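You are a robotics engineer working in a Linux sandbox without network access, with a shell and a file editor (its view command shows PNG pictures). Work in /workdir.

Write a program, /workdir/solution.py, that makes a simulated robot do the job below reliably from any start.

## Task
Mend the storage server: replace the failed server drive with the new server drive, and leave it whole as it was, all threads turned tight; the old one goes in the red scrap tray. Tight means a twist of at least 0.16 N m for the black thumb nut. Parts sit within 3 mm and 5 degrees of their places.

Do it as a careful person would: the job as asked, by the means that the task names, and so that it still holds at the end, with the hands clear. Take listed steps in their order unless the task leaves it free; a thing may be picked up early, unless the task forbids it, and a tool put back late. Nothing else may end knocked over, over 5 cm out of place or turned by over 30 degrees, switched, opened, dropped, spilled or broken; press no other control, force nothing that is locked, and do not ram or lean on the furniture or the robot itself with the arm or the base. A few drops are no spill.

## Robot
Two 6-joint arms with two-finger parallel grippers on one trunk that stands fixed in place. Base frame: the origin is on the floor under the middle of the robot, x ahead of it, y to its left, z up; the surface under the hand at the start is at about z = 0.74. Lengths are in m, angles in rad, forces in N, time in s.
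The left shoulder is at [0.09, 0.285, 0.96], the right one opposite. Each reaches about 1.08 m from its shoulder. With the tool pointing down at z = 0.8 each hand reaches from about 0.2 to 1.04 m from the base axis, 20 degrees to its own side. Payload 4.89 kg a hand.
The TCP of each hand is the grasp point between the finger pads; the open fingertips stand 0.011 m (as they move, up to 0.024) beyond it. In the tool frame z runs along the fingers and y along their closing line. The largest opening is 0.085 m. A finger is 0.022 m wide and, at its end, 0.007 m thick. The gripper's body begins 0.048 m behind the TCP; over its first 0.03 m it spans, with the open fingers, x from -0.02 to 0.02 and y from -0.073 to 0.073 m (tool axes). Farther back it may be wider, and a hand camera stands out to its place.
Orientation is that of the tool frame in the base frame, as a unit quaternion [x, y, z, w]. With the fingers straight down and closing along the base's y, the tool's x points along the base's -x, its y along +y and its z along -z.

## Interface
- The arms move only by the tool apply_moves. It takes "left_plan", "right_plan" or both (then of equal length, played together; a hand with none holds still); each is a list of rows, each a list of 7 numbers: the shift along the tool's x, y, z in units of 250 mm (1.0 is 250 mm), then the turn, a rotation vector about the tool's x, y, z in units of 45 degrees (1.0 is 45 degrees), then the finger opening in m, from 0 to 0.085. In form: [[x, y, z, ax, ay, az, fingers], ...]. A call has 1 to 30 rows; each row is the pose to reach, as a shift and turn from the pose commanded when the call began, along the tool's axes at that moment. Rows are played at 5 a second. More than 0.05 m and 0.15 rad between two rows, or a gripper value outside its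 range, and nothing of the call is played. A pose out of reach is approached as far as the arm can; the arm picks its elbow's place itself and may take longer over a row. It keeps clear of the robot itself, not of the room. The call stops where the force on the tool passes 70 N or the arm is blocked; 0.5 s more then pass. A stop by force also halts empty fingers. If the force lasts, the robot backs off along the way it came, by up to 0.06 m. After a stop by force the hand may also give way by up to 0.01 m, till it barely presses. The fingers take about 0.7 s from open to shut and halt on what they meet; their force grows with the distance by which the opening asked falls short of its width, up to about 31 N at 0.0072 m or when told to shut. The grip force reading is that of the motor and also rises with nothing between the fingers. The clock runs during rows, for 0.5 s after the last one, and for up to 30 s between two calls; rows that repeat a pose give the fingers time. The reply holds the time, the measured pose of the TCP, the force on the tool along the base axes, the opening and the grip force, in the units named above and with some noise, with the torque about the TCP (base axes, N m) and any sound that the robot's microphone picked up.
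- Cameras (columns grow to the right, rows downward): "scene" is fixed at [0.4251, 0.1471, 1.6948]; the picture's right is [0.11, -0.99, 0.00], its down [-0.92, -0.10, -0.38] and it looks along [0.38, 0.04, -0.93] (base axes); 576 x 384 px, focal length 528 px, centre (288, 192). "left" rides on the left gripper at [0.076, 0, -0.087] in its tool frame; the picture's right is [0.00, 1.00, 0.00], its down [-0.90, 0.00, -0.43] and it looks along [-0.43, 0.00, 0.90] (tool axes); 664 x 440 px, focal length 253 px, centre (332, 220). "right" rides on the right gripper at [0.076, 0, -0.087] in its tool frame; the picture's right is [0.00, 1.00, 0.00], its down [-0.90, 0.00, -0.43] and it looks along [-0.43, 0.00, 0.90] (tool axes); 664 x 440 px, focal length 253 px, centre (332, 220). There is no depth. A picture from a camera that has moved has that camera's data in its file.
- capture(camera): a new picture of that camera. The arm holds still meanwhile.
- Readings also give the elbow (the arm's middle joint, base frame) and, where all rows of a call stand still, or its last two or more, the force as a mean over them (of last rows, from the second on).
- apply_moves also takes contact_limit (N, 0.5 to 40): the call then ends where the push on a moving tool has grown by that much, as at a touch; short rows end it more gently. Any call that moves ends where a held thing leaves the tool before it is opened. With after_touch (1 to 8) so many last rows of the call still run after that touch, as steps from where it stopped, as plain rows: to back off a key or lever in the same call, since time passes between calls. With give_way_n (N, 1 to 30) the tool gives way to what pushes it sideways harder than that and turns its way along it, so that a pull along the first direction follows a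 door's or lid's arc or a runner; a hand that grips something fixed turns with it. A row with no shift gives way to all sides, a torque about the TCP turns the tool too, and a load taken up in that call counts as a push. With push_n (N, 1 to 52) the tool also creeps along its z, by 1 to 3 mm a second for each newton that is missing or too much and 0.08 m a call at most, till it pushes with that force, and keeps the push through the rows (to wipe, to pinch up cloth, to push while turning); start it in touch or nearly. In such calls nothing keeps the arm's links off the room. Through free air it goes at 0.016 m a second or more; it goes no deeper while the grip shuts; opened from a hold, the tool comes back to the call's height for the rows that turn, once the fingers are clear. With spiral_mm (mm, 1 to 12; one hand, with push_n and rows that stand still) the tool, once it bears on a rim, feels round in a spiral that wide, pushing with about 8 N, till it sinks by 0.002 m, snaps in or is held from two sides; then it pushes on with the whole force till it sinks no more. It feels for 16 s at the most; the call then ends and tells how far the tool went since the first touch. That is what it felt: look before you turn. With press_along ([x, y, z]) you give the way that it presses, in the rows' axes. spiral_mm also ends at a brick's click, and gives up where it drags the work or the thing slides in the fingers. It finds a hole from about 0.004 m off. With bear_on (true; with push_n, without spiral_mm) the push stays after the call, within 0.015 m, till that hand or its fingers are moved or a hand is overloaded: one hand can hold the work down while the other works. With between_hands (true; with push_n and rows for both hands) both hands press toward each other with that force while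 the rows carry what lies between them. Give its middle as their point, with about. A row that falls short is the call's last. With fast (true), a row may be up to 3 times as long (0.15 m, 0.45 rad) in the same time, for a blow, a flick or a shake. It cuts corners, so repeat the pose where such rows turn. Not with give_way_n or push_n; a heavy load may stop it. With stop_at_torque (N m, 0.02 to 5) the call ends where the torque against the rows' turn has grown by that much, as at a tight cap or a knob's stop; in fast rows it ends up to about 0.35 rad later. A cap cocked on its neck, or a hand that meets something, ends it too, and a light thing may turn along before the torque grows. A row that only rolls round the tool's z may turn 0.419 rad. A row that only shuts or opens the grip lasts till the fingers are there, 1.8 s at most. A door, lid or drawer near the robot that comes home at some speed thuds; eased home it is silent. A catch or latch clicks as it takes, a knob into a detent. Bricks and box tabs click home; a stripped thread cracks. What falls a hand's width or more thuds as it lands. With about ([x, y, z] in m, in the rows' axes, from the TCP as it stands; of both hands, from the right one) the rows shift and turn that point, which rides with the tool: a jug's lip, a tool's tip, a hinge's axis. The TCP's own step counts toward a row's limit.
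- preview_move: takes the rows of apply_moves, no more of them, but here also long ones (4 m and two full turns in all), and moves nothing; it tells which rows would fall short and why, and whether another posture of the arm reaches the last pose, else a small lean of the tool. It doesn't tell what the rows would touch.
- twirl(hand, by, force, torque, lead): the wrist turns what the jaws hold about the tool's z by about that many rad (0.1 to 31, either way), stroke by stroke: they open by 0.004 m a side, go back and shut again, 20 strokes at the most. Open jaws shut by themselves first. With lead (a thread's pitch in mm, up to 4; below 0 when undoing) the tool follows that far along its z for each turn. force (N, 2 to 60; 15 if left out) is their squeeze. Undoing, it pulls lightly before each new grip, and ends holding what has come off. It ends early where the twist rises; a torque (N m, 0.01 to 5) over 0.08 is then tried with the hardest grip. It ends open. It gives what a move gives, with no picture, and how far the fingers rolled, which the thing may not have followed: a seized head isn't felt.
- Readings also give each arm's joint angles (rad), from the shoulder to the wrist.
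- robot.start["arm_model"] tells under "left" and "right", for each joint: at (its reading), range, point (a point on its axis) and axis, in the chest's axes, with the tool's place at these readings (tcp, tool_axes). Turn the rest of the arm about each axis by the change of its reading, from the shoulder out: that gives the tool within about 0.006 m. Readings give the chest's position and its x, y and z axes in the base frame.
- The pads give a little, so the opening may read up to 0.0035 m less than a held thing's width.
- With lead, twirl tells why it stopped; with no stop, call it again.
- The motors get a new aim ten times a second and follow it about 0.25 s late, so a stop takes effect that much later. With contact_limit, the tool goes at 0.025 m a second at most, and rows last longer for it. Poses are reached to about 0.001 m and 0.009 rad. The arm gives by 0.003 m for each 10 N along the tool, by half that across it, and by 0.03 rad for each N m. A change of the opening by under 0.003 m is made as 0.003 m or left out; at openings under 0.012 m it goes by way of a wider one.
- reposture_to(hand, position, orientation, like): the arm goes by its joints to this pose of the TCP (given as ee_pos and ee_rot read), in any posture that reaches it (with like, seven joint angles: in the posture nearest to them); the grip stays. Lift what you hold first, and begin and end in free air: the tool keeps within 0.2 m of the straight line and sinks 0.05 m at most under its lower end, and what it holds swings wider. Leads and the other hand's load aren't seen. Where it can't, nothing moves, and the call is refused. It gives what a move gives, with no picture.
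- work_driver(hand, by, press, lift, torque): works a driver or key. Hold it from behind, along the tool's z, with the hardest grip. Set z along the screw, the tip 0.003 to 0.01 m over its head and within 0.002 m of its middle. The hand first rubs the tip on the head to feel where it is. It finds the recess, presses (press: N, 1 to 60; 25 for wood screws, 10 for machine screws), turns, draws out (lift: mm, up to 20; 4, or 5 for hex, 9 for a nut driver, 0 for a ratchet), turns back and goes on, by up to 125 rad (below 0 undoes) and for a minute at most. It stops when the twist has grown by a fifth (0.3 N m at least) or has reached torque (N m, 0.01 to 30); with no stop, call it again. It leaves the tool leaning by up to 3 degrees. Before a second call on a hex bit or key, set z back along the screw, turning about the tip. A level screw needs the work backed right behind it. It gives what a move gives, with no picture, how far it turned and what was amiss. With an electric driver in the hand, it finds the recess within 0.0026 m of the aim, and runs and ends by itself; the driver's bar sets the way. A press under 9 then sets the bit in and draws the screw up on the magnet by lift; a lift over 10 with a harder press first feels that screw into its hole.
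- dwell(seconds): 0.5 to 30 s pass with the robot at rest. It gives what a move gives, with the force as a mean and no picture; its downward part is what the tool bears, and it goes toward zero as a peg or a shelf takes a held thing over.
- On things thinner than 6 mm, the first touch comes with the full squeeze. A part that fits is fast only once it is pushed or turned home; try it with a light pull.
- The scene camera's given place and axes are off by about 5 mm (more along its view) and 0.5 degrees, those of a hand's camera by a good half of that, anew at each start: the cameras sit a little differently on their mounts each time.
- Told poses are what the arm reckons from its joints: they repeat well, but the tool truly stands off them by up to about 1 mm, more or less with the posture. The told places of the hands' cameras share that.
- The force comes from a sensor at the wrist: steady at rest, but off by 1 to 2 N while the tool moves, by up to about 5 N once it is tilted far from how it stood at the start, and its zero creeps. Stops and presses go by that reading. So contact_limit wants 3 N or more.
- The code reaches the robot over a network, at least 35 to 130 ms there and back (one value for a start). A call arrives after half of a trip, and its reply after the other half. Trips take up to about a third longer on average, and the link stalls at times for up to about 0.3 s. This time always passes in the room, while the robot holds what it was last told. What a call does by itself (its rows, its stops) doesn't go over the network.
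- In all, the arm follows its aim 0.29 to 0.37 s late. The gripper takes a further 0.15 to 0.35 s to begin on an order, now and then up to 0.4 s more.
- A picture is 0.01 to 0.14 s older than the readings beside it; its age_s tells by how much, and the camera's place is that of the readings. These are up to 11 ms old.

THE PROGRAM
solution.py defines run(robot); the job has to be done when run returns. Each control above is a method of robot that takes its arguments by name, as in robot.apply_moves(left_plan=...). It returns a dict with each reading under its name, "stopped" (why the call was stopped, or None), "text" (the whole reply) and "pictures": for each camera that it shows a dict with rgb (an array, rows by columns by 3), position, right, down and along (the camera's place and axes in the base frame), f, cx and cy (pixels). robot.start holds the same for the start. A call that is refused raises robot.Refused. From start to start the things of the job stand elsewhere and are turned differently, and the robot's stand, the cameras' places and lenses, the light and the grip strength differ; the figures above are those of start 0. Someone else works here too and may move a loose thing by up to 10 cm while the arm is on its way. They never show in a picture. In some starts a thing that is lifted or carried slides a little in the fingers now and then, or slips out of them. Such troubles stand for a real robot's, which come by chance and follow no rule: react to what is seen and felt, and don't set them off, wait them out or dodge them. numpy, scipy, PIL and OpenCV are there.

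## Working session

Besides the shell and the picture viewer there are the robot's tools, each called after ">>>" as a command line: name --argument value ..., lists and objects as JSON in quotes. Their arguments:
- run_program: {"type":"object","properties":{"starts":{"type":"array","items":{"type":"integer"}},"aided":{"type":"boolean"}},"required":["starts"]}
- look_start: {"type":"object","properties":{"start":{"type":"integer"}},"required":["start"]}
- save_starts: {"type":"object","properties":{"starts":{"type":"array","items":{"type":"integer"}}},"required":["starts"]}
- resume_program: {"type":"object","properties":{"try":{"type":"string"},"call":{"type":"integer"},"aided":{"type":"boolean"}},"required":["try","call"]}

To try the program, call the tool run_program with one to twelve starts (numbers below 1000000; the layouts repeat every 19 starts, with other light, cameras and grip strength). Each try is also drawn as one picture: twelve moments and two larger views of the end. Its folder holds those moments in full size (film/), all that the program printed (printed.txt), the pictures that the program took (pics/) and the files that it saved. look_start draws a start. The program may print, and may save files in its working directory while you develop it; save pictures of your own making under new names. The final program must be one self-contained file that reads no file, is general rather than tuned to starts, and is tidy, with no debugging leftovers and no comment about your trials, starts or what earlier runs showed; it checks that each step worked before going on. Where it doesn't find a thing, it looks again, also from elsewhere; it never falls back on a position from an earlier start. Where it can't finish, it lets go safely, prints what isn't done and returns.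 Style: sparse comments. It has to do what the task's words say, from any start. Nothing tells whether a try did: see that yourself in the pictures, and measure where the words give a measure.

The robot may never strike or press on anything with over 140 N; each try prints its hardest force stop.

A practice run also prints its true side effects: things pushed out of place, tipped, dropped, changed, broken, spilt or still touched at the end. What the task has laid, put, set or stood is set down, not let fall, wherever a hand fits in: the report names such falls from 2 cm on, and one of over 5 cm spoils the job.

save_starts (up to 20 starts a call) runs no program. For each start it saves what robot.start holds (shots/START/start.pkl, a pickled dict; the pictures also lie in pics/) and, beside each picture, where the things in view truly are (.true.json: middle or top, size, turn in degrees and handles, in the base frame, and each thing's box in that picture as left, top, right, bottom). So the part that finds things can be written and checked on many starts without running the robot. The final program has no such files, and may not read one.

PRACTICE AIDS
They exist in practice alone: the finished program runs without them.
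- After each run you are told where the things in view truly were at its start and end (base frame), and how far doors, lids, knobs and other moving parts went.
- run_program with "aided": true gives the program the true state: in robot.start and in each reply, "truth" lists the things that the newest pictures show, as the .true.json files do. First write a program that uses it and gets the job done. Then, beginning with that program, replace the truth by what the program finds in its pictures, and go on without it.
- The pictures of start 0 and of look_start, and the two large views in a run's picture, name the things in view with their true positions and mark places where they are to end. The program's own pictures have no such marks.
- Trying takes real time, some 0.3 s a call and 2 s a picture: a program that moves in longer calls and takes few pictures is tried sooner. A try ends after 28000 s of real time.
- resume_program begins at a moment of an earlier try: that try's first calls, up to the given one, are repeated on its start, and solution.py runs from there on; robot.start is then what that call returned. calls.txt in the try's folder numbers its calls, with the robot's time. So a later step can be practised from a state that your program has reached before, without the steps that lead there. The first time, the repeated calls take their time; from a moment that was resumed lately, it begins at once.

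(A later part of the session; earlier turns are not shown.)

```bash
cd /workdir; cat dev/p5.py
```

```text
NUT_GRIP, HOOD_GRIP, DRIVE_GRIP = 0.028, 0.027, -0.004
NUT_WIDTH, HANDLE_WIDTH, DRIVE_WIDTH, DRIVE_THICKNESS = 0.0235, 0.016, 0.07, 0.0097
AJAR = 0.04
SNUG, TIGHT = 0.2, 0.24
FULL_TURNS = 2 * PI * THREAD / PITCH


def near(a, b, distance):
    return a is not None and gap(a, b) < distance and abs(wrap(yaw_of(a) - yaw_of(b))) < 10 * distance + 0.02


class Job:
    def __init__(self, robot):
        self.arms = Arm(robot, 'left'), Arm(robot, 'right')
        self.server = self.spare = self.tray = self.hood = self.floor = self.bay = self.stray = None
        self.bench = BENCH
        self.nuts, self.turned, self.blocked = {}, {}, []

    def use(self, arm):
        for other in self.arms:
            if other is not arm:
                other.park()
        return arm

    def holding(self):
        return next((arm for arm in self.arms if arm.load), None)

    def boxes(self, besides=None):
        """What stands on the bench, as (frame, half size, top)."""
        boxes = [(self.spare, (0.037, 0.008), SPARE_TOP), (self.spare, (0.06, 0.043), 0.008),
                 (self.tray, (0.075, 0.06), TRAY_RIM)] + [(T, NUT.half, NUT_HEIGHT) for T in self.nuts.values()]
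        if self.hood is None:
            boxes += [(self.server, HOOD.half, SERVER_TOP), (self.server, (0.008, 0.027), SERVER_TOP + 0.02)]
        else:
            boxes += [(self.server, HOOD.half, SERVER_TOP - HOOD_HEIGHT), (self.server, (0.035, 0.073), SERVER_TOP),
                      (self.hood, HOOD.half, HOOD_HEIGHT), (self.hood, (0.008, 0.027), HOOD_HEIGHT + 0.02)]
        return [(T, half, self.bench + top) for T, half, top in boxes + self.blocked
                if besides is None or gap(T, besides) > 0.02]

    def choose(self, grips, stations, opening=None, arms=None):
        """The arm and the first of the grips with which it gets to all stations with room to spare."""
        best = (-np.inf, None, None)
        for rank, grip in enumerate(grips):
            poses = [station @ grip for station in stations]
            room = 1.0 if opening is None else clearance(poses[0], opening, self.boxes(stations[0]))
            for arm in self.arms if arms is None else arms:
                ease = arm.ease(poses)
                merit = min(ease, room, 0.02) + 0.01 * ease - 0.0005 * rank
                if merit > best[0]:
                    best = (merit, arm, grip)
        if best[0] < -0.008:
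            raise Trouble('no hand gets there')
        return best[1:]

    # Finding things

    def survey(self):
        """Finds the server, the new drive, the tray and the bare bench from high up."""
        for x, y in ((0.6, 0.2), (0.7, 0.17), (0.5, 0.25), (0.7, 0.3)):
            for arm in sorted(self.arms, key=lambda a: a.height):
                arm.travel(tool((x, y * arm.side, 1.15)))
            views = [arm.look() for arm in self.arms]
            middle = np.array([0.72, 0, self.bench])
            servers, spares, trays = [], [], []
            for view in views:
                for _, T in search(view, HOOD_PATTERN, middle + SERVER_TOP * UP, 0.32, ALL_YAWS, 0.003, 2):
                    fitted, share = fit([view], HOOD_EDGES, T, FREE)
                    servers.append((share, frame((*fitted[:2, 3], T[2, 3]), yaw_of(fitted))))
                spares += holders(view, middle + SPARE_TOP * UP, 0.35, ALL_YAWS)
                trays += search(view, TRAY_PATTERN, middle + TRAY_RIM * UP, 0.35, ALL_YAWS, 0.004)
            for name, found, least in (('server', servers, 0.62), ('spare', spares, 0.55), ('tray', trays, 0.75)):
                score, T = max(found, key=lambda m: m[0], default=(0, None))
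                known = getattr(self, name)
                if score > least:
                    setattr(self, name, T if known is None else like(T, known))
            if all(T is not None for T in (self.server, self.spare, self.tray)):
                self.floor = Floor(views, np.r_[self.server[:2, 3], self.bench])
                return
        raise Trouble('the server, the new drive or the tray is not to be seen')

    def calibrate_camera(self, arm):
        self.use(arm)
        views = []
        for x, y, z, yaw, lean in ((-0.04, 0, 0.14, 0, 0), (0, -0.04, 0.075, -1.4, 0), (0.02, 0, 0.075, 0, 0),
                                   (0, 0.04, 0.075, 1.4, 0), (0, 0, 0.085, 0, 0.4)):
            arm.travel(tool(self.server[:3, 3] + (x, y, z), yaw, lean))
            views.append(arm.look())
        hood = calibrate(views, self.server, arm.mount, self.server[2, 3])
        if hood is None:
            self.survey()
            raise Trouble('the views of the hood disagree')
        self.server = hood
        self.bench = hood[2, 3] - SERVER_TOP

    def look_around(self, arm, see, guess):
        for x, y, yaw in ((0, 0, 0), (-0.03, 0.1, 0.5), (-0.03, -0.1, -0.5), (0.08, 0, 0), (-0.12, 0, 0)):
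            arm.travel(tool((guess[0, 3] + x, guess[1, 3] + y, HIGH), yaw))
            found = see(arm.look(), guess)
            if found is not None:
                return found
        raise Trouble('it is not to be seen')

    def sight(self, arm, see, guess, stance):
        """Hovers at stance(thing) until the thing is seen where it was expected."""
        for _ in range(5):
            self.use(arm).travel(stance(guess))
            found = see(arm.look(), guess)
            if near(found, guess, 0.01):
                return found
            guess = self.look_around(arm, see, guess) if found is None else found
        raise Trouble('it does not keep still')

    def approach(self, see, guess, plan, opening):
        """Puts open fingers round a thing. plan(thing) gives the arm and the tool's pose in the thing's frame."""
        for _ in range(5):
            arm, grip = plan(guess)
            arm.opening = opening
            found = self.sight(arm, see, guess, lambda T: raised(T @ grip, 0.04))
            if near(found, guess, 0.02):
                if arm.height > (found @ grip)[2, 3] + 0.06:
                    arm.lower(raised(found @ grip, 0.035))
                    arm.move(arm.aim)
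                    guess, found = found, see(arm.look(), found)
                if near(found, guess, 0.02):
                    arm.move(arm.within(raised(found @ grip, 0.035)))
                    arm.lower(found @ grip)
                    return arm, found
            guess = guess if found is None else found
        raise Trouble('it does not keep still')

    # Places for what is taken off

    def hood_place(self):
        yaws = yaw_of(self.server) + np.radians([0, 15, -15, 30, -30, 45, -45, 60, -60, 75, -75, 90, -90])
        for spot in self.floor.places(self.boxes(), HOOD.half, yaws, 0.03, self.server[:3, 3]):
            spot = raised(spot, HOOD_HEIGHT)
            try:
                self.hood_grip(spot, self.server)
            except Trouble:
                continue
            return spot
        raise Trouble('there is no room for the hood')

    def hood_grip(self, *stations):
        grips = [tool(UP * HOOD_GRIP, side * PI / 2, lean) for lean in (0, 0.25) for side in (-1, 1)]
        if yaw_of(self.server) < 0:
            grips = [frame(yaw=PI) @ grip for grip in grips]
        lifted = [at_height(T, CLEAR + HOOD_HEIGHT) for T in stations]
        return self.choose(grips, list(stations) + lifted, AJAR)

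    def nut_place(self, arm, grip):
        """A frame on the bench where this arm, with this grip on a nut, has room."""
        boxes = self.boxes()
        if self.bay is None:
            boxes.append((self.hood_place(), HOOD.half, self.bench))
        for spot in self.floor.places(boxes, (0, 0), [0], 0.05, arm.pose[:3, 3]):
            for yaw in (0, 0.5, -0.5, 1.0, -1.0, 1.5, -1.5):
                pose = spot @ frame(yaw=yaw) @ grip
                if arm.ease([pose, at_height(pose, SAFE)]) > 0.02 and clearance(pose, AJAR, boxes) > 0.012:
                    return spot @ frame(yaw=yaw)
        raise Trouble('there is no room for the nut')

    def set_down(self, arm, pose, opening=AJAR):
        arm.travel(pose)
        try:
            arm.lower(raised(pose, 0.018))
            if not -0.008 < arm.touch(pose, 0.01) < 0.016:
                raise Trouble('the bench is not where it should be')
        except Trouble:
            if arm.load:
                self.blocked.append((pose, (0.02, 0.02), 0.03))
            raise
        arm.jaws(opening)

    # The nuts

    def stud_grip(self, server, stud, arms=None):
        grips = [tool((0, stud, NUT_GRIP), yaw - yaw_of(server)) for yaw in (0, 0.8, -0.8)]
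        return self.choose(grips, [server, raised(server, 0.03)], arms=arms)

    def reach_stud(self, stud):
        """Puts open fingers round the nut on this stud."""
        def see(view, guess):
            server = see_hood(view, guess)
            if near(server, guess, 0.01) and stud_is_bare(view, server, stud):
                raise Lost('the nut is not on its stud', server @ frame((0, stud, 0)))
            return server
        arm, self.server = self.approach(see, self.server, lambda T: self.stud_grip(T, stud), AJAR)
        return arm

    def unscrew(self, arm):
        for _ in range(6):
            stopped, _ = arm.twirl(-31)
            if stopped:
                break
        if 'come off' not in stopped:
            raise Trouble('the nut does not come off')
        nut = frame(arm.pose[:3, 3] - NUT_GRIP * UP)
        if abs(arm.width - NUT_WIDTH) > 0.004:
            raise Lost('the nut is not in the fingers', nut)
        arm.hold(NUT, nut)
        if arm.move(raised(arm.aim, 0.012), 0.002, limit=6):
            arm.jaws(AJAR)
            raise Trouble('the nut is still on its thread')
        return arm

    def see_nut(self, view, guess):
        found = see_nuts(view, guess[:3, 3], 0.01)
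        return found[0] if found else None

    def stand_nut(self, arm, stud):
        grip = tool(UP * NUT_GRIP)
        spot = self.nut_place(arm, grip)
        self.set_down(arm, spot @ grip)
        self.stray = spot
        arm.move(raised(arm.aim, 0.04), 0.01)
        nut = self.see_nut(arm.look(), spot)
        if nut is None:
            raise Trouble('the nut does not stand upright')
        self.nuts[stud], self.stray = nut, None

    def recover_nut(self, stud):
        raise Trouble('the nut is lost')

    def nut_off(self, stud):
        if self.stray is not None:
            self.recover_nut(stud)
        else:
            self.stand_nut(self.holding() or self.unscrew(self.reach_stud(stud)), stud)

    def pick_nut(self, stud):
        def see(view, guess):
            nut = self.see_nut(view, guess)
            if nut is None:
                raise Lost('the nut is not where it was put', guess)
            return nut
        seat = frame(place(self.server, (0, stud, 0.03)))
        grips = [tool(UP * NUT_GRIP, yaw) for yaw in (0, 0.5, -0.5, 1.0, -1.0, 1.5, -1.5)]
        arm, nut = self.approach(see, self.nuts[stud], lambda T: self.choose(grips, [T, seat], AJAR), AJAR)
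        arm.grasp(NUT, nut, NUT_WIDTH)
        del self.nuts[stud]
        return arm

    def seat_nut(self, arm, stud):
        grip = self.stud_grip(self.server, stud, [arm])[1]
        self.server = self.sight(arm, see_hood, self.server, lambda T: raised(T @ grip, 0.045))
        # A touch on the plain sheet beside the stud tells how deep the nut sits in the fingers.
        beside = self.server @ frame((-0.03, -0.06 * stud, 0)) @ grip
        arm.move(raised(beside, 0.03))
        arm.lower(raised(beside, 0.014))
        depth = NUT_GRIP + arm.touch(beside)
        if abs(depth - NUT_GRIP) > 0.012:
            raise Trouble('the hood is not where it should be')
        arm.move(raised(arm.aim, 0.022), 0.01)
        arm.move(raised(self.server @ grip, depth - 0.006))
        view = arm.look(at_load=True)
        guess = frame(arm.pose[:3, 3] - depth * UP, yaw_of(arm.pose))
        nut = held_nut(view, guess)
        view.mask(corners(guess, NUT, 0.003))
        server = see_hood(view, self.server)
        if not near(server, self.server, 0.003):
            raise Trouble('the server has moved')
        try:
            if nut is None:
                raise Trouble('the nut sits askew in the fingers')
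            arm.hold(NUT, nut)
            seat = frame(place(server, (0, stud, THREAD)), yaw_of(nut))
            if arm.seek(delivering(seat, arm.held), 0.01, 0.0013, 0.004) < -0.003:
                raise Trouble('the nut has missed the stud')
        except Trouble:
            if arm.load:
                self.stand_nut(arm, stud)
            raise
        arm.jaws(AJAR)
        arm.move(at_height(arm.aim, seat[2, 3] + NUT_GRIP))
        self.turned[stud] = 0.0
        return arm

    def nut_on(self, stud):
        if self.stray is not None:
            self.turned.pop(stud, None)
            self.recover_nut(stud)
        if stud in self.turned:
            arm = self.reach_stud(stud)
        else:
            arm = self.seat_nut(self.holding() or self.pick_nut(stud), stud)
        stopped = ''
        while not stopped and self.turned[stud] < 1.4 * FULL_TURNS:
            stopped, rolled = arm.twirl(31, torque=SNUG)
            self.turned[stud] += max(rolled, 1.0)
        if stopped and 'rose to the torque' not in stopped:
            raise Trouble('turning the nut was cut short')
        if not stopped or self.turned[stud] < 0.8 * FULL_TURNS:
            arm = self.unscrew(self.reach_stud(stud))
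            del self.turned[stud]
            self.stand_nut(arm, stud)
            raise Trouble('the nut did not run down its thread')
        arm.twirl(1, torque=TIGHT)
        arm.jaws(AJAR)

    # The hood

    def see_loose_hood(self, view, guess):
        """The hood, be it on the bench, in its place or askew on the server."""
        for height in (guess[2, 3], self.bench + HOOD_HEIGHT, *self.server[2, 3] + np.array([0, 0.01, 0.02, 0.04])):
            hood = see_hood(view, at_height(guess, height), FREE)
            if hood is not None:
                return hood
        return None

    def pick_hood(self, destination):
        guess = self.server if self.hood is None else self.hood
        if self.stray is not None:
            arm = self.hood_grip(frame(self.stray[:3, 3], yaw_of(self.stray)))[0]
            guess = self.look_around(self.use(arm), self.see_loose_hood, at_height(self.stray, guess[2, 3]))
        arm, hood = self.approach(self.see_loose_hood, guess, lambda T: self.hood_grip(T, destination), AJAR)
        arm.grasp(HOOD, hood, HANDLE_WIDTH)
        self.stray = None
        if arm.move(raised(arm.aim, 0.02), 0.002, limit=12):
            arm.jaws(AJAR)
            raise Lost('the hood sticks', hood)
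        return arm

    def hood_off(self):
        if not self.holding() and self.stray is None:
            self.survey()
        spot = self.hood_place()
        arm = self.holding() or self.pick_hood(spot)
        self.set_down(arm, delivering(spot, arm.held))
        self.hood = spot

    def see_open_server(self, view, guess):
        return see_case(view, guess, BAYS)

    def hood_on(self):
        arm = self.holding() or self.pick_hood(self.server)
        aside = frame((-0.13, 0, 0))
        self.server = self.sight(arm, self.see_open_server, self.server, lambda T: delivering(T @ aside, arm.held))
        arm.travel(delivering(self.server, arm.held))
        for height in (0.045, 0.02):
            hood = see_hood(arm.look(at_load=True), arm.pose @ arm.held, (0.003, 0.01, 0.01, 0.1, 0.01, 0.01))
            if hood is None:
                raise Trouble('the hood in the hand is not to be seen')
            arm.hold(HOOD, hood)
            pose = delivering(self.server, arm.held)
            arm.move(arm.within(at_height(pose, arm.height)))
            arm.lower(raised(pose, height))
            arm.align(raised(pose, height))
        arm.seek(pose, 0.016, 0.005, 0.008)
        arm.jaws(AJAR)
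        self.stray = self.server
        arm.travel(pose)
        hood = see_hood(arm.look(), self.server, FREE)
        if not near(hood, self.server, 0.004) or hood[2, 3] > self.server[2, 3] + 0.0025 or tilt_of(hood) > 0.02:
            raise Trouble('the hood is not seated')
        self.hood = self.stray = None

    # The drives

    def inspect_bays(self, bays=BAYS):
        """The colour of the strip in each bay, or None."""
        arm, grip = self.choose([tool(UP * 0.07, 0, 0.2)], [self.server])
        arm.opening = WIDE
        self.server = self.sight(arm, lambda view, T: see_case(view, T, bays), self.server, lambda T: T @ grip)
        view = arm.look()
        return {bay: strip_colour(view, self.server @ frame((0, bay, BAY_TOP))) for bay in BAYS}

    def find_failed_drive(self):
        failed = [bay for bay, colour in self.inspect_bays().items() if colour == 'red']
        if len(failed) != 1:
            raise Trouble('no single drive is marked red')
        self.bay = failed[0]

    def other_bays(self):
        return [bay for bay in BAYS if bay != self.bay]

    def laying(self, tray, arms):
        """The arm, and the tool's pose when the failed drive has been laid flat in the tray."""
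        grips = []
        for skew in (0, 0.12, -0.12):
            for turn, lean in ((0, 0.5), (PI, -0.5)):
                for heading in (0, PI):
                    pinch = frame((0, 0, TRAY_FLOOR - TRAY_RIM + 0.016), heading) @ frame((-0.037, 0, 0), skew)
                    grips.append(pinch @ tool((0, 0, 0), turn, lean) @ frame((0, 0, -0.009)))
        return self.choose(grips, [tray, raised(tray, 0.1)], 0.08, arms)

    def pull_drive(self):
        def plan(server):
            arms = []
            for arm in self.arms:
                try:
                    arms.append(self.laying(self.tray, [arm])[0])
                except Trouble:
                    pass
            grips = [tool((0, self.bay, BAY_TOP + DRIVE_GRIP), side * PI / 2) for side in (-1, 1)]
            return self.choose(grips[::-1] if yaw_of(server) < 0 else grips, [server, raised(server, 0.09)], arms=arms)
        arm, self.server = self.approach(self.see_open_server, self.server, plan, WIDE)
        arm.grasp(FAILED, self.server @ frame((0, self.bay, BAY_TOP)), DRIVE_WIDTH)
        arm.move(raised(arm.aim, 0.012), 0.001)
        arm.move(raised(arm.aim, 0.065), 0.01)
        return arm

    def lay_drive(self, arm):
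        """Stands the hanging drive on the tray's floor and lets it down flat about its lower end."""
        end = self.tray @ self.laying(self.tray, [arm])[1]
        ahead = end[:3, 2] * (1, 1, 0) / np.linalg.norm(end[:2, 2])
        floor = self.bench + TRAY_FLOOR
        length = DRIVE_LENGTH - 0.013
        tip = place(end, (0, 0, 0.009)) + length * ahead

        def pivoted(angle):
            pinch = tip - length * np.cos(angle) * ahead
            pinch[2] = floor + length * np.sin(angle) + 0.005 * np.cos(angle)
            return frame(pinch - place(end, (0, 0, 0.009))) @ end
        steep = PI / 2 - abs(lean_of(end))
        arm.travel(pivoted(steep))
        arm.lower(raised(pivoted(steep), 0.025))
        above = arm.touch(pivoted(steep), 0.012)
        if not -0.01 < above < 0.022:
            raise Trouble('the floor of the tray is not where it should be')
        length += above / np.sin(steep)
        arm.play([pivoted(angle) for angle in np.linspace(steep, np.arcsin(0.01 / length), 24)])
        arm.jaws(0.08)

    def drive_out(self):
        if self.stray is not None:
            if self.inspect_bays(self.other_bays())[self.bay] != 'red':
                raise Trouble('the failed drive is lost')
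            self.stray = None
        arm = self.holding() or self.pull_drive()

        def over(tray):
            return tool(tray[:3, 3] + (0.04, 0, 0))
        self.tray = self.sight(arm, see_tray, self.tray, over)
        self.lay_drive(arm)
        self.stray = self.tray
        arm.travel(over(self.tray))
        view = arm.look()
        tray = see_tray(view, self.tray)
        if tray is None or tray_is_empty(view, tray):
            raise Trouble('the failed drive is not seen in the tray')
        self.tray, self.stray = tray, None

    def pick_spare(self, slot):
        def plan(spare):
            grips = [tool(UP * 0.002, 0, lean) for lean in (0.2, 0.3, 0.4, 0.5, 0.6, 0)]
            return self.choose(grips, [spare, raised(spare, 0.05), slot, raised(slot, 0.08)], 0.03)
        arm, self.spare = self.approach(see_spare, self.spare, plan, 0.03)
        arm.grasp(SPARE, self.spare, DRIVE_THICKNESS)
        self.stray = None
        arm.move(raised(arm.aim, 0.05), 0.008)
        return arm

    def measure_drive(self, arm, stance):
        """Finds how the drive hangs in the fingers, against the bench beside the server."""
        for offset in ((-0.11, 0, 0), (-0.14, 0.04, 0), (-0.08, 0.12, 0)):
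            arm.travel(stance(self.server @ frame(offset)))
            drive = held_drive(arm.look(at_load=True), arm.pose @ arm.held)
            if drive is not None:
                return arm.hold(SPARE, drive)
        raise Trouble('the drive in the hand is not to be seen')

    def drive_in(self):
        slot = frame((0, self.bay, BAY_TOP))
        arm = self.holding() or self.pick_spare(self.server @ slot)

        def over(server):
            return delivering(server @ slot, arm.held, (0, 0, -DRIVE_LENGTH))

        def see(view, guess):
            return see_case(view, guess, self.other_bays())
        self.measure_drive(arm, over)
        self.server = self.sight(arm, see, self.server, over)
        arm.move(arm.within(at_height(over(self.server), arm.height)))
        arm.move(arm.within(raised(over(self.server), 0.11)), 0.01)
        arm.lower(raised(over(self.server), 0.078))
        arm.move(arm.aim)
        server = see(arm.look(), self.server)
        if not near(server, self.server, 0.004):
            raise Trouble('the server has moved')
        self.server, pose = server, over(server)
        arm.heard = ''
        arm.seek(raised(pose, 0.03), 0.042, 0.01, 0.0)
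        arm.touch(at_height(arm.aim, pose[2, 3] + 0.006), 0.0)
        for force in (20, 35):
            arm.play([arm.aim] * 15, push_n=force, press_along=[float(v) for v in -arm.pose[2, :3]])
            if 'snap' in arm.heard or abs(arm.height - pose[2, 3]) < 0.0015:
                return arm.jaws(0.02)
        raise Trouble('the drive is not home')

    def check_drives(self):
        if set(self.inspect_bays().values()) != {'green'}:
            raise Trouble('not every bay shows a sound drive')

    # The job

    def steps(self):
        yield 'finding the parts', self.survey
        for arm in self.arms:
            yield f'checking the {arm.hand} camera', lambda: self.calibrate_camera(arm)
        yield 'finding free bench', self.survey
        for stud in STUDS:
            yield 'taking off a nut', lambda: self.nut_off(stud)
        yield 'taking off the hood', self.hood_off
        yield 'finding the failed drive', self.find_failed_drive
        yield 'scrapping the failed drive', self.drive_out
        yield 'fitting the new drive', self.drive_in
        yield 'checking the drives', self.check_drives
        yield 'putting on the hood', self.hood_on
        for stud in STUDS:
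            yield 'tightening a nut', lambda: self.nut_on(stud)

    def back_off(self):
        for arm in self.arms:
            if not arm.load and arm.opening == SHUT:
                arm.jaws(min(arm.width + 0.015, WIDE))
            arm.rise()

    def attempt(self, name, step, refused):
        for _ in range(5):
            try:
                self.back_off()
                step()
                return True
            except (Trouble, refused) as trouble:
                print(f'{name}: {trouble}')
                if isinstance(trouble, Lost):
                    self.stray = trouble.where
        return False


def run(robot):
    job = Job(robot)
    for name, step in job.steps():
        if not job.attempt(name, step, robot.Refused):
            print('NOT DONE', name)
            return
    for arm in job.arms:
        arm.park()
    print('done')
```

```bash
cd /workdir; cat dev/build.sh dev/dbg.py dev/resume.py dev/L dev/v.py dev/sub.py; ls runs
```

```text
#!/bin/bash
cd /workdir
cat dev/p1.py dev/p2.py dev/p3.py dev/p4.py dev/p5.py > solution.py
for f in "$@"; do cat dev/$f.py >> solution.py; done
python3 -c "import ast;ast.parse(open('solution.py').read())" && wc -l solution.py


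# ---------------------------------------------------------------- development logging
import pickle as _pk, sys as _sys
np.set_printoptions(precision=1, suppress=True, linewidth=200)
_S = dict(t=0, truth={}, n=0, calls=-2, step=0)
_LOG = open('log.txt', 'w')
def _p(*a):
    print('%4d %4.0f' % (_S['calls'], _S['t']), *a, file=_LOG, flush=True)
def _f(T):
    if T is None: return 'None'
    return '(%.1f %.1f %.1f | %.1f)' % (*(T[:3, 3] * 1000), np.degrees(yaw_of(T)))
_read = Arm.read
def _read2(self, reply):
    _S['t'] = reply.get('time', 0); _S['calls'] += 1
    try:
        return _read(self, reply)
    finally:
        extra = [l[:150] for l in reply.get('text', '').split('\n') if not l.startswith(('left', 'right', 'chest', 'time')) and l.strip()]
        extra = [l for l in extra if not l.startswith(('stops so far', 'strokes'))]
        extra = ['touch' if 'as much as was asked' in l else l for l in extra]
        tr = [t for t in reply.get('truth', []) if 'centre' in t and any(k in t['name'] for k in ('hood', 'drive', 'black')) and 'holder' not in t['name']]
        if tr and self.squeeze > 5:
            t = min(tr, key=lambda t: np.linalg.norm(t['centre'] - place(self.pose, (0, 0, 0.03))))
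            extra.insert(0, 'HELD %s %s tilt %s' % (t['name'][-5:], np.round(place(np.linalg.inv(self.pose), t['centre']) * 1000), t.get('tilt')))
        fr = _sys._getframe(1); names = []
        while fr and len(names) < 3:
            if fr.f_code.co_name not in ('play', '<lambda>') and not fr.f_code.co_name.startswith('_'): names.append(fr.f_code.co_name)
            fr = fr.f_back
        _p(self.hand[0], '<'.join(names), _f(self.pose), 'ln %.0f' % np.degrees(lean_of(self.pose)), 'F', np.array(reply[self.hand + '_contact_force']), 'w %.1f g %.0f' % (self.width * 1000, self.squeeze), *(extra if _S['calls'] > 0 else []))
Arm.read = _read2
class _Eye:
    def __init__(self, robot): self.robot = robot
    def capture(self, camera):
        self.r = self.robot.capture(camera=camera); return self.r
_look0 = Arm.look
def _look(self, **k):
    robot = self.robot; self.robot = eye = _Eye(robot)
    try: view = _look0(self, **k)
    finally: self.robot = robot
    r = eye.r; _S['calls'] += 1; _S['n'] += 1
    pic = r['pictures'][self.hand]
    _S['truth'] = r.get('truth', [])
    ok, jpg = cv2.imencode('.png', pic['rgb'])
    _pk.dump(dict(pic={**pic, 'rgb': jpg}, hand=self.hand, pose=self.pose, w=self.width, mount=self.mount.copy(), truth=_S['truth'], call=_S['calls']), open('v%03d.pkl' % _S['n'], 'wb'))
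    now = {}
    for t in _S['truth']:
        if 'centre' in t and any(k in t['name'] for k in ('server', 'black', 'scrap')) and 'leaf' not in t['name'] and not (t['name'] == 'server drive' and abs(t['centre'][2] - 0.8) < 0.0005):
            now['%s%s' % (t['name'].replace('server ', '').replace('black thumb ', '').replace('storage ', '').replace('red scrap ', '').replace(' ', '_'), '(%.0f %.0f %.0f|%.0f%s)' % (*(1000 * np.array(t['centre'])), t['yaw'] + 90, ' tilt %d' % t['tilt'] if t.get('tilt') else ''))] = 1
    _p('   LOOK v%03d' % _S['n'], ' '.join(k for k in now if k not in _S.setdefault('seen', {})))
    _S['seen'].update(now)
    return view
Arm.look = _look
def _wrap(name):
    fn = globals()[name]
    def w(*a, **k):
        r = fn(*a, **k)
        if name.startswith('held') and r is not None:
            d = np.linalg.inv(a[1]) @ r
            _p('     ', name, 'shift', d[:3, 3] * 1000, 'rot', np.degrees(Rotation.from_matrix(d[:3, :3]).as_rotvec()))
        else:
            if name == 'see_hood' and r is not None and len(a) > 2:
                d = untwist(np.linalg.inv(a[1]) @ r); _p('      hood shift', d[:3] * 1000, np.degrees(d[3:]))
            _p('     ', name, [_f(T) for T in r] if isinstance(r, list) else _f(r), (a[2] * 1000) if name == 'calibrate' else '')
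        return r
    globals()[name] = w
for _n in ('see_hood', 'see_case', 'see_spare', 'see_tray', 'see_nuts', 'held_nut', 'held_drive', 'calibrate'):
    _wrap(_n)
_print = print
def print(*a, **k):
    if 'file' not in k: _print('=====', *a, file=_LOG, flush=True); a = ('%d@%.0f' % (_S['calls'], _S['t']),) + a
    _print(*a, **k)

_attempt = Job.attempt
def _attempt2(self, name, step, refused):
    _S['step'] += 1
    if _S['step'] < _S.get('from', 0): return True
    if _S['step'] == _S.get('from'):
        st = _pk.loads(__import__('zlib').decompress(__import__('base64').b64decode(_S['state'])))
        for a, d in zip(self.arms, st.pop('arms')): a.__dict__.update(d)
        fl = st.pop('floor'); self.__dict__.update(st)
        if fl: self.floor = Floor([], fl[0]); self.floor.bare = fl[1]
    st = dict(self.__dict__, arms=[{k: v for k, v in a.__dict__.items() if k not in ('robot', 'load')} for a in self.arms], floor=self.floor and (self.floor.origin, self.floor.bare))
    _pk.dump((_S['calls'], st), open('state%d.pkl' % _S['step'], 'wb'))
    _print('===== step', _S['step'], name, file=_LOG, flush=True)
    return _attempt(self, name, step, refused)
Job.attempt = _attempt2
import sys,pickle,zlib,base64,subprocess
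run,step=sys.argv[1],int(sys.argv[2])
calls,st=pickle.load(open(f'/workdir/runs/{run}/state{step}.pkl','rb'))
open('/workdir/dev/state.py','w').write("\n_S.update({'from': %d, 'calls': %d, 'state': %r})\n"%(step,calls-2,base64.b64encode(zlib.compress(pickle.dumps(st)))))
subprocess.run(['/workdir/dev/build.sh','dbg','state']+sys.argv[3:]); print('call',calls)
#!/bin/bash
awk -v a=$2 -v b=$3 '($1+0>=a && $1+0<=b)' /workdir/runs/$1/log.txt | sed 's/ ln -\?0 / /; s/<attempt[a-z<]*//; s/  */ /g' | cut -c1-${4:-170}
import pickle,sys,time,glob
exec(''.join(open(f'/workdir/dev/p{i}.py').read() for i in (1,2,3,4,5)))
sys.path.insert(0,'/workdir/dev'); from mont import mont
np.set_printoptions(precision=2,suppress=True,linewidth=170)
def V(run,n):
    d=pickle.load(open(glob.glob(f'/workdir/runs/{run}/v{n:03d}.pkl')[0],'rb')); pic=dict(d['pic']); pic['rgb']=cv2.imdecode(pic['rgb'],1)
    v=View(pic,d['mount'],d['pose'],d['w']); v.truth=d['truth']; v.d=d; return v
def overlay(v,models=(),z=2,gain=1.0):
    im=v.rgb*gain; im[v.clear<0.5]=im[v.clear<0.5]*0.7+[0,0,70]
    im=cv2.resize(np.clip(im,0,255).astype(np.uint8),None,fx=z,fy=z,interpolation=cv2.INTER_CUBIC)
    for E,T in models:
        for u in v.project(place(T,[e[0] for e in E])): cv2.circle(im,tuple(int(a) for a in np.round((u+0.5)*z-0.5)),1,(255,255,0),-1)
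    return im
def f(T): return None if T is None else '(%.1f %.1f %.1f | %.1f)' % (*(T[:3, 3] * 1000), np.degrees(yaw_of(T)))
if __name__=='__main__' and len(sys.argv)>2:
    ims=[]
    for a in sys.argv[3:]:
        run,ns=a.split(':')
        ims+=[V(run,int(n)).rgb.astype(np.uint8) for n in ns.split(',')]
    mont(ims,'/workdir/tmp/a.png',int(sys.argv[1]),float(sys.argv[2]))
def sub(f,a,b,n=1):
    f='/workdir/dev/'+f+'.py'; s=open(f).read(); assert s.count(a)>=1,(f,a); open(f,'w').write(s.replace(a,b) if n==0 else s.replace(a,b,n))
def cut(f,a,b,new):
    f='/workdir/dev/'+f+'.py'; s=open(f).read(); i=s.index(a); j=s.index(b,i) if b else len(s); open(f,'w').write(s[:i]+new+s[j:])
002_start3
003_start0
004_start0
005_start0
006_start0
007_start0
008_start0
009_start0
010_start0
010_start12
010_start18
010_start3
010_start4
010_start7
010_start8
010_start9
011_start0
011_start12
011_start9
012_start0
013_start0
014_start0
015_start0
015_start18
015_start3
015_start4
015_start6
015_start8
016_start0
017_start1
017_start10
017_start11
017_start13
017_start14
017_start15
017_start16
017_start17
017_start2
017_start5
018_start1
018_start2
```

```bash
cd /workdir; dev/L 018_start1 1 400 170 | grep -v "^.*LOOK" | head -150
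```

```text
 1 2 r move<travel<survey (599.5 -199.5 1149.9 | -0.0) F [-0.4 -0.1 0.2] w 85.2 g 0
 2 4 l move<travel<survey (599.8 199.7 1150.1 | -0.1) F [-0.5 0.8 0.1] w 85.2 g 0
 5 8 r move<travel<park (450.3 -470.0 1100.8 | -0.0) F [0.2 0.4 0.7] w 85.2 g 0
 6 11 l move<travel<calibrate_camera (771.8 63.4 997.8 | -0.0) F [0.2 0.3 0.4] w 85.2 g 0
 8 15 l move<travel<calibrate_camera (812.1 23.6 933.0 | -80.3) F [0.6 0.5 1.4] w 85.2 g 0
 10 18 l move<travel<calibrate_camera (832.6 63.8 932.9 | 0.1) F [ 0.4 -0.3 0.3] w 85.2 g 0
 12 22 l move<travel<calibrate_camera (812.4 103.5 932.7 | 80.3) F [0.6 1.3 0.4] w 85.2 g 0
 14 25 l move<travel<calibrate_camera (812.1 63.7 942.3 | -0.0) ln 23 F [-0.4 1.6 0.8] w 85.2 g 0
 15 25 hood shift [-0.5 -0.5 2.9] [-0.2 -0.1 -0.1]
 15 25 see_hood (812.2 62.9 860.9 | 20.4) 
 15 25 hood shift [3.4 1.9 2.7] [-0.2 -0.3 -0. ]
 15 25 see_hood (815.1 66.5 860.7 | 20.5) 
 15 25 hood shift [-0.1 -0.6 2.9] [-0.1 -0.1 -0.1]
 15 25 see_hood (812.6 62.9 860.9 | 20.4) 
 15 25 hood shift [ 1.4 -4.7 2.9] [-0. -0. -0.]
 15 25 see_hood (815.4 59.7 860.9 | 20.5) 
 15 25 hood shift [-0.9 -0.5 1.3] [-0.2 -0.1 -0.1]
 15 25 see_hood (811.9 62.8 859.3 | 20.4) 
 15 25 calibrate (815.9 63.1 858.5 | 20.3) [ 0.1 2. 3.6 -0.6 0.4 2.4]
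 16 30 l move<travel<park (450.1 469.3 1100.2 | -0.0) F [-0.1 0.1 0.5] w 85.2 g 0
 17 35 r move<travel<calibrate_camera (775.8 62.2 998.1 | -0.0) F [-0.3 -0.2 0.5] w 85.2 g 0
 19 39 r move<travel<calibrate_camera (815.9 23.1 933.5 | -80.2) F [-0.6 0.6 0.2] w 85.2 g 0
 21 42 r move<travel<calibrate_camera (815.5 50.0 933.5 | -0.1) F [ 0. -0.3 0.7] w 85.2 g 0
 23 46 r move<travel<calibrate_camera (792.9 86.7 933.4 | 80.3) F [-0.4 0.1 0.5] w 85.2 g 0
 25 49 r move<travel<calibrate_camera (816.1 63.5 943.6 | -0.0) ln 23 F [-0.4 -0.9 0.5] w 85.2 g 0
 26 49 hood shift [-1.2 -0.7 2. ] [-0.1 -0.3 0.1]
 26 49 see_hood (815.1 62.0 860.5 | 20.4) 
 26 49 hood shift [-1.6 1.4 1.4] [-0.4 -0.2 0.2]
 26 49 see_hood (813.9 63.8 859.9 | 20.5) 
 26 49 hood shift [-1.3 -0.4 2.1] [-0.1 -0.2 0.1]
 26 49 see_hood (814.8 62.3 860.6 | 20.4) 
 26 49 hood shift [ 0.5 -0.4 1.7] [ 0.3 -0. 0.2]
 26 49 see_hood (816.5 62.9 860.3 | 20.5) 
 26 49 hood shift [-1.7 -0.5 1.5] [-0.2 -0.2 0.1]
 26 49 see_hood (814.4 62.0 860.0 | 20.4) 
 26 49 calibrate (815.3 63.6 859.1 | 20.3) [1.1 0.7 1.4 4.8 1.5 2.6]
 27 53 r move<travel<survey (599.9 -199.9 1150.0 | 0.2) F [0.2 0. 0.5] w 85.2 g 0
 28 56 l move<travel<survey (600.0 199.9 1150.2 | -0.0) F [0.2 1.1 0.4] w 85.2 g 0
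 31 60 r move<travel<park (449.5 -469.9 1099.7 | -0.3) F [0.1 0.4 0.7] w 85.2 g 0
 32 63 l move<travel<sight (789.5 127.8 929.9 | -0.0) F [0.7 0.8 0.9] w 40.5 g 0
 33 63 see_hood (815.5 63.2 859.1 | 20.3) 
 34 64 l move<approach<reach_stud (791.3 129.5 921.9 | -0.0) F [0.6 0.1 1.1] w 40.5 g 0
 35 67 l move<lower<approach (791.5 129.3 887.5 | 0.0) F [0. 0.7 1.1] w 40.5 g 0
 36 130 l twirl<unscrew<nut_off (790.6 128.9 890.1 | 140.8) F [0.9 1. 0.8] w 35.2 g 0 fingers rolled: -11.886
 37 194 l twirl<unscrew<nut_off (791.4 128.4 891.9 | 140.7) F [ 0.9 -0.1 0.8] w 35.2 g 0 fingers rolled: -12.566
 38 258 l twirl<unscrew<nut_off (791.2 128.1 893.7 | 140.7) ln -1 F [ 0. -0.3 1.1] w 35.2 g 0 fingers rolled: -12.566
 39 277 l twirl<unscrew<nut_off (790.5 128.7 898.6 | 140.6) F [-0.1 -0.1 0.3] w 23.1 g 42 HELD b nut [ 1. 0. 22.] tilt 1 fingers rolled: -3.142 stopped: it has come off i
 40 279 l move<unscrew<nut_off (790.4 129.0 911.5 | 140.6) F [0.9 0.4 0.6] w 23.1 g 42 HELD b nut [ 1. 1. 23.] tilt 1
 41 281 l move<rise<travel (790.4 128.9 930.2 | 140.6) F [-0.1 0.6 0.5] w 23.1 g 42 HELD b nut [ 1. 0. 22.] tilt 1
 42 286 l move<travel<set_down (714.0 192.3 930.1 | 0.2) F [0.6 0.2 0.9] w 23.1 g 42 HELD b nut [ 1. -0. 20.] tilt 1
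 43 291 l move<lower<set_down (714.2 192.3 843.0 | 0.2) F [0.6 0.1 0.8] w 23.1 g 41 HELD b nut [ 0. -0. 20.] tilt 1
 44 294 l move<lower<set_down (712.8 192.5 787.3 | -0.3) F [0.9 0.2 0.8] w 23.1 g 41 HELD b nut [ 1. 1. 20.] tilt 1
 45 298 l move<touch<set_down (713.6 192.7 769.6 | -0.3) F [0.6 0.8 1.8] w 23.1 g 42 HELD b nut [ 1. 0. 21.] tilt 1 touch
 46 299 l jaws<set_down<stand_nut (713.6 192.7 769.6 | -0.3) F [0.2 0.4 1.1] w 40.5 g 0
 47 302 l move<stand_nut<nut_off (713.5 192.4 809.2 | -0.3) F [0.8 0.4 0.6] w 40.5 g 0
 48 302 see_nuts ['(712.5 192.9 741.1 | 0.0)'] 
 49 304 l move<rise<back_off (713.3 192.5 929.9 | -0.3) F [-0.3 0.5 0.4] w 40.5 g 0
 50 308 l move<travel<park (448.1 467.5 1100.2 | 0.2) F [0.4 0.5 0.7] w 40.5 g 0
 51 313 r move<travel<sight (840.7 -3.0 929.8 | -0.3) F [-0.1 -0.4 0.3] w 39.6 g 0
 52 313 see_hood (815.4 64.1 859.1 | 20.4) 
 53 314 r move<approach<reach_stud (840.6 -1.9 922.7 | 0.2) F [ 0. -0.1 1. ] w 39.6 g 0
 54 317 r move<lower<approach (840.4 -2.1 887.4 | 0.2) F [0.2 0.1 0.6] w 39.6 g 0
 55 380 r twirl<unscrew<nut_off (840.1 -2.3 889.4 | 171.3) F [-0.2 0. 0.1] w 35.2 g 0 fingers rolled: -12.409
 56 444 r twirl<unscrew<nut_off (839.9 -2.1 891.1 | 171.1) ln 1 F [-0.4 -0.3 0.5] w 35.2 g 0 fingers rolled: -12.566
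 57 509 r twirl<unscrew<nut_off (839.9 -2.1 892.7 | 171.4) F [0. 0.2 0.2] w 35.2 g 0 fingers rolled: -12.566
 58 527 r twirl<unscrew<nut_off (839.8 -2.0 897.6 | 171.2) F [ 0.2 -0.1 0. ] w 23.1 g 42 HELD b nut [ 0. 1. 21.] tilt 1 fingers rolled: -3.142 stopped: it has come off it
 59 529 r move<unscrew<nut_off (839.6 -2.1 910.3 | 171.2) F [-0.2 -0.1 -0.2] w 23.1 g 42 HELD b nut [ 0. 1. 21.] tilt 1
 60 531 r move<rise<travel (839.5 -2.1 930.1 | 171.2) F [-0.1 -0.3 0.1] w 23.1 g 42 HELD b nut [ 1. 1. 21.] tilt 1
 61 536 r move<travel<set_down (719.6 -93.5 929.8 | 7.8) F [0.3 0.2 0.1] w 23.1 g 42 HELD b nut [ 1. -0. 21.] tilt 1
 62 538 r move<travel<set_down (713.7 -97.5 930.3 | 0.2) F [0.3 0. 0.4] w 23.1 g 41 HELD b nut [ 1. -1. 21.] tilt 1
 63 543 r move<lower<set_down (714.1 -97.8 842.8 | 0.2) F [ 0.6 -0.1 0.5] w 23.1 g 42 HELD b nut [ 0. -0. 21.] tilt 1
 64 546 r move<lower<set_down (713.7 -97.9 787.1 | -0.3) F [0.1 0.3 0.5] w 23.1 g 42 HELD b nut [ 1. -0. 21.] tilt 0
 65 550 r move<touch<set_down (713.7 -97.9 770.0 | -0.3) F [0.2 0.1 1.1] w 23.1 g 42 HELD b nut [ 1. -1. 21.] tilt 0 touch
 66 551 r jaws<set_down<stand_nut (713.7 -98.0 770.0 | -0.3) F [ 0.2 -0.2 0.6] w 40.5 g 0
 67 554 r move<stand_nut<nut_off (713.5 -97.8 809.8 | -0.3) F [ 0.1 -0.3 -0.2] w 40.5 g 0
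 68 554 see_nuts ['(713.2 -97.8 741.1 | -0.0)'] 
 69 556 r move<rise<back_off (713.5 -98.0 930.0 | -0.3) F [ 0.4 -0.3 -0.1] w 40.5 g 0
 70 559 r move<travel<survey (599.6 -200.7 1149.4 | 0.2) F [0.3 0.2 0.1] w 40.5 g 0
 71 562 l move<travel<survey (599.7 199.4 1150.5 | 0.2) F [0.4 0.5 0.7] w 40.5 g 0
 74 566 r move<travel<park (450.7 -470.7 1100.3 | 0.2) F [0.3 0.8 0.6] w 40.5 g 0
 75 569 l move<travel<sight (814.1 63.2 930.0 | -69.6) F [0.1 0.7 1. ] w 40.5 g 0
 76 569 hood shift [ 0.6 -2. -1. ] [-0.1 -0.3 0.1]
 76 569 see_hood (816.0 62.5 858.1 | 20.4) 
 77 571 l move<approach<pick_hood (816.1 62.5 920.8 | -69.6) F [-0.6 -0.1 1. ] w 40.5 g 0
 78 573 l move<lower<approach (816.0 62.5 885.0 | -69.6) F [ 0.1 -0.1 1. ] w 40.5 g 0
 79 575 l jaws<grasp<pick_hood (816.0 62.5 885.1 | -69.6) F [-0.3 0.2 2.4] w 16.0 g 42 HELD hood [ 1. 0. 41.] tilt 0
 80 578 l move<pick_hood<hood_off (816.0 62.5 905.1 | -69.6) F [ 0.5 -0.2 -1.2] w 16.0 g 41 HELD hood [ 1. 0. 41.] tilt 0
 81 580 l move<rise<travel (816.0 62.4 961.1 | -69.6) F [ 0.5 -0.5 -1.4] w 16.0 g 41 HELD hood [ 1. 0. 41.] tilt 0
 82 582 l move<travel<set_down (684.6 44.6 961.5 | -70.0) F [ 0. -0.4 -1.6] w 16.0 g 42 HELD hood [ 0. 0. 41.] tilt 0
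 83 587 l move<lower<set_down (684.9 44.3 874.2 | -70.0) F [-0.1 0.3 -1.1] w 16.0 g 42 HELD hood [-0. -0. 41.] tilt 0
 84 590 l move<lower<set_down (684.3 43.9 834.1 | -69.7) F [ 0.6 -0.1 -1.3] w 16.0 g 42 HELD hood [ 0. -0. 41.] tilt 0
 85 594 l move<touch<set_down (684.7 44.4 815.1 | -69.6) F [ 0.1 -0.9 -0.3] w 16.0 g 42 HELD hood [ 1. 1. 41.] tilt 0 touch
 86 596 l jaws<set_down<hood_off (684.8 44.3 815.1 | -69.6) F [ 0. -0.9 1.3] w 40.5 g 0
 87 598 l move<rise<back_off (684.4 43.8 929.5 | -69.6) F [-0.3 -0.2 0. ] w 40.5 g 0
 88 602 l move<travel<sight (814.7 63.2 929.6 | 20.0) ln 11 F [-0.2 -0.2 0.2] w 84.8 g 0
 89 602 see_case (815.6 62.8 859.1 | 20.3) 
 91 606 l move<travel<sight (820.4 48.4 930.0 | -69.8) F [ 0.5 -1.3 0.7] w 84.8 g 0
 92 606 see_case (815.6 63.1 859.1 | 20.3) 
 93 609 l move<lower<approach (820.8 48.3 882.2 | -69.8) F [0.1 0.8 1.2] w 84.8 g 0
 94 610 l move<approach<pull_drive (820.8 48.3 882.4 | -69.8) F [0.1 0.9 1.1] w 84.8 g 0
 95 610 see_case (816.0 63.0 859.1 | 20.3) 
 96 612 l move<approach<pull_drive (820.7 48.3 882.4 | -69.8) F [0.2 1. 1.3] w 84.8 g 0
 97 614 l move<lower<approach (821.6 48.8 846.6 | -69.8) F [0.2 0.5 0.2] w 84.8 g 0
 98 616 l jaws<grasp<pull_drive (820.9 48.7 846.8 | -69.8) F [-2.7 0.1 1. ] w 70.0 g 41 HELD drive [ 0. 1. 47.] tilt 0
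 99 620 l move<pull_drive<drive_out (820.9 48.9 858.3 | -69.8) F [ 0. -0.3 0.1] w 70.0 g 42 HELD drive [-0. 0. 47.] tilt 0 heard: pop
 100 623 l move<pull_drive<drive_out (820.8 49.1 923.6 | -69.8) F [ 0. 0.8 -0.6] w 70.0 g 42 HELD drive [-0. 0. 48.] tilt 0
 101 624 l move<rise<travel (821.1 49.0 982.1 | -69.8) F [-0.6 0.4 0.1] w 70.0 g 42 HELD drive [-0. -0. 47.] tilt 0
 102 628 l move<travel<sight (789.7 -66.7 981.9 | -0.0) F [ 0.3 -0.4 -0.9] w 70.0 g 41 HELD drive [-0. -0. 47.] tilt 0
 103 628 see_tray (840.1 -122.7 769.1 | -0.1) 
 104 630 l move<travel<lay_drive (844.7 -122.9 982.0 | -0.1) ln 29 F [ 0. 1.6 -1.1] w 70.0 g 41 HELD drive [ 1. -0. 48.] tilt 29
 105 635 l move<lower<lay_drive (844.1 -122.5 896.2 | -0.1) ln 29 F [-0.9 1.2 -0.7] w 70.0 g 41 HELD drive [ 0. -0. 48.] tilt 29
 106 638 l move<lower<lay_drive (844.1 -122.4 856.9 | -0.1) ln 29 F [ 0.1 1.5 -0.3] w 70.0 g 42 HELD drive [ 1. 0. 47.] tilt 29
 107 642 l move<touch<lay_drive (844.0 -122.7 831.2 | -0.1) ln 29 F [-0.9 1.8 0.7] w 70.0 g 41 HELD drive [ 1. 1. 47.] tilt 29 touch
 108 648 l lay_drive<drive_out (799.5 -123.7 771.7 | 0.1) ln 29 F [-3.2 2.4 4.1] w 70.0 g 42 HELD drive [-25. 1. 32.] tilt 82
 109 650 l jaws<lay_drive<drive_out (799.4 -123.7 771.4 | 0.1) ln 29 F [-1.3 1.4 0.2] w 80.1 g 0
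 110 653 l move<rise<travel (801.3 -122.7 927.0 | 0.1) ln 28 F [0.3 1.9 0.1] w 80.1 g 0
 111 655 l move<travel<drive_out (803.1 -72.0 930.2 | 0.1) F [ 0.1 -0.1 0.1] w 80.1 g 0
 112 655 see_tray (842.2 -123.2 769.1 | -0.1) 
 113 658 l move<travel<sight (830.0 220.8 930.2 | 2.0) ln 11 F [-0.3 0.1 0.5] w 29.9 g 0
 114 658 see_spare (828.9 221.2 845.1 | 3.1) 
 115 661 l move<lower<approach (829.1 221.0 881.9 | 3.0) ln 11 F [0.5 1. 0.4] w 29.9 g 0
 116 662 l move<approach<pick_spare (829.1 221.1 882.0 | 3.0) ln 11 F [0.6 1. 0.7] w 29.9 g 0
 117 662 see_spare (829.1 221.5 845.1 | 2.6) 
 118 664 l move<approach<pick_spare (829.4 221.8 881.8 | 2.8) ln 12 F [0.3 0.2 0.3] w 29.9 g 0
 119 666 l move<lower<approach (829.4 221.7 847.0 | 2.8) ln 12 F [-0.3 1. 0.7] w 29.9 g 0
 120 668 l jaws<grasp<pick_spare (829.4 221.6 846.9 | 2.8) ln 12 F [-0.2 0.6 0.6] w 9.5 g 42 HELD drive [11. -1. 52.] tilt 0
 121 671 l move<pick_spare<drive_in (829.5 221.7 897.3 | 2.8) ln 12 F [-0.3 0.8 -1. ] w 9.5 g 41 HELD drive [11. 0. 52.] tilt 0
 122 673 l move<rise<travel (829.1 221.9 987.9 | 2.8) ln 12 F [-0.1 1.1 -0.7] w 9.5 g 42 HELD drive [11. 0. 52.] tilt 0
 123 676 l move<travel<measure_drive (718.1 11.0 987.9 | 20.2) ln 11 F [ 0.4 0.8 -0.7] w 9.5 g 41 HELD drive [10. -0. 52.] tilt 0
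 124 676 held_drive shift [ 0.3 0. -0.6] rot [-0.1 -0.2 -0. ]
 125 678 l move<travel<sight (820.8 49.0 988.3 | 20.2) ln 11 F [ 0. 0.2 -1. ] w 9.5 g 42 HELD drive [11. 0. 52.] tilt 0
 126 678 see_case (816.2 63.2 859.1 | 20.4) 
 127 680 l move<drive_in (821.5 49.3 988.8 | 20.7) ln 11 F [-0.4 0.1 -0.8] w 9.5 g 42 HELD drive [11. 0. 52.] tilt 1
 128 681 l move<drive_in (821.4 49.2 963.0 | 20.6) ln 11 F [0.2 0.6 0. ] w 9.5 g 42 HELD drive [11. -0. 52.] tilt 0
 129 684 l move<lower<drive_in (821.6 49.2 932.1 | 20.6) ln 11 F [ 0.5 0.8 -0.2] w 9.5 g 42 HELD drive [11. -0. 52.] tilt 0
 130 685 l move<drive_in (821.5 49.2 932.0 | 20.6) ln 11 F [ 0.5 0.8 -0.2] w 9.5 g 41 HELD drive [11. -0. 52.] tilt 0
 131 685 see_case (815.7 63.2 859.1 | 20.4) 
 132 686 l move<align<seek (820.6 49.1 925.2 | 20.6) ln 11 F [-0.5 0.7 0.1] w 9.5 g 42 HELD drive [11. -0. 52.] tilt 0
 133 692 l move<touch<seek (821.3 48.9 892.5 | 20.6) ln 11 F [1.3 0.9 0.3] w 9.5 g 42 HELD drive [11. 0. 52.] tilt 0
 134 694 l move<touch<seek (821.3 49.3 883.4 | 20.7) ln 11 F [-0.4 0.9 0.3] w 9.5 g 42 HELD drive [11. 0. 52.] tilt 0
 135 698 l move<touch<drive_in (821.5 49.2 859.6 | 20.7) ln 11 F [-0.6 1.5 -0.1] w 9.5 g 42 HELD drive [11. 0. 51.] tilt 0
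 136 701 l drive_in (821.1 49.2 852.9 | 20.6) ln 11 F [-2.5 0.8 18.2] w 9.5 g 42 HELD drive [11. 0. 52.] tilt 0 heard: snap
 137 703 l jaws<drive_in (821.1 49.2 852.9 | 20.6) ln 11 F [-0.1 1.3 1.4] w 19.6 g 0
 138 705 l move<rise<back_off (820.6 49.5 919.6 | 20.5) ln 11 F [0.8 0.5 0.5] w 19.6 g 0
 139 707 l move<rise<back_off (821.6 48.4 930.0 | 20.5) ln 11 F [0.2 0.7 0.4] w 19.6 g 0
 140 709 l move<travel<sight (815.5 63.1 930.3 | 20.5) ln 12 F [-0.2 0.3 0.8] w 85.2 g 0
 141 709 see_case (815.5 62.9 859.1 | 20.4) 
 143 713 l move<travel<sight (684.8 44.5 930.0 | -69.8) F [ 0.1 -0.4 0. ] w 39.9 g 0
 144 713 hood shift [ 0.5 0.4 -1.5] [-0.3 -0.4 0.1]
 144 713 see_hood (685.0 44.7 787.6 | 20.4) 
```

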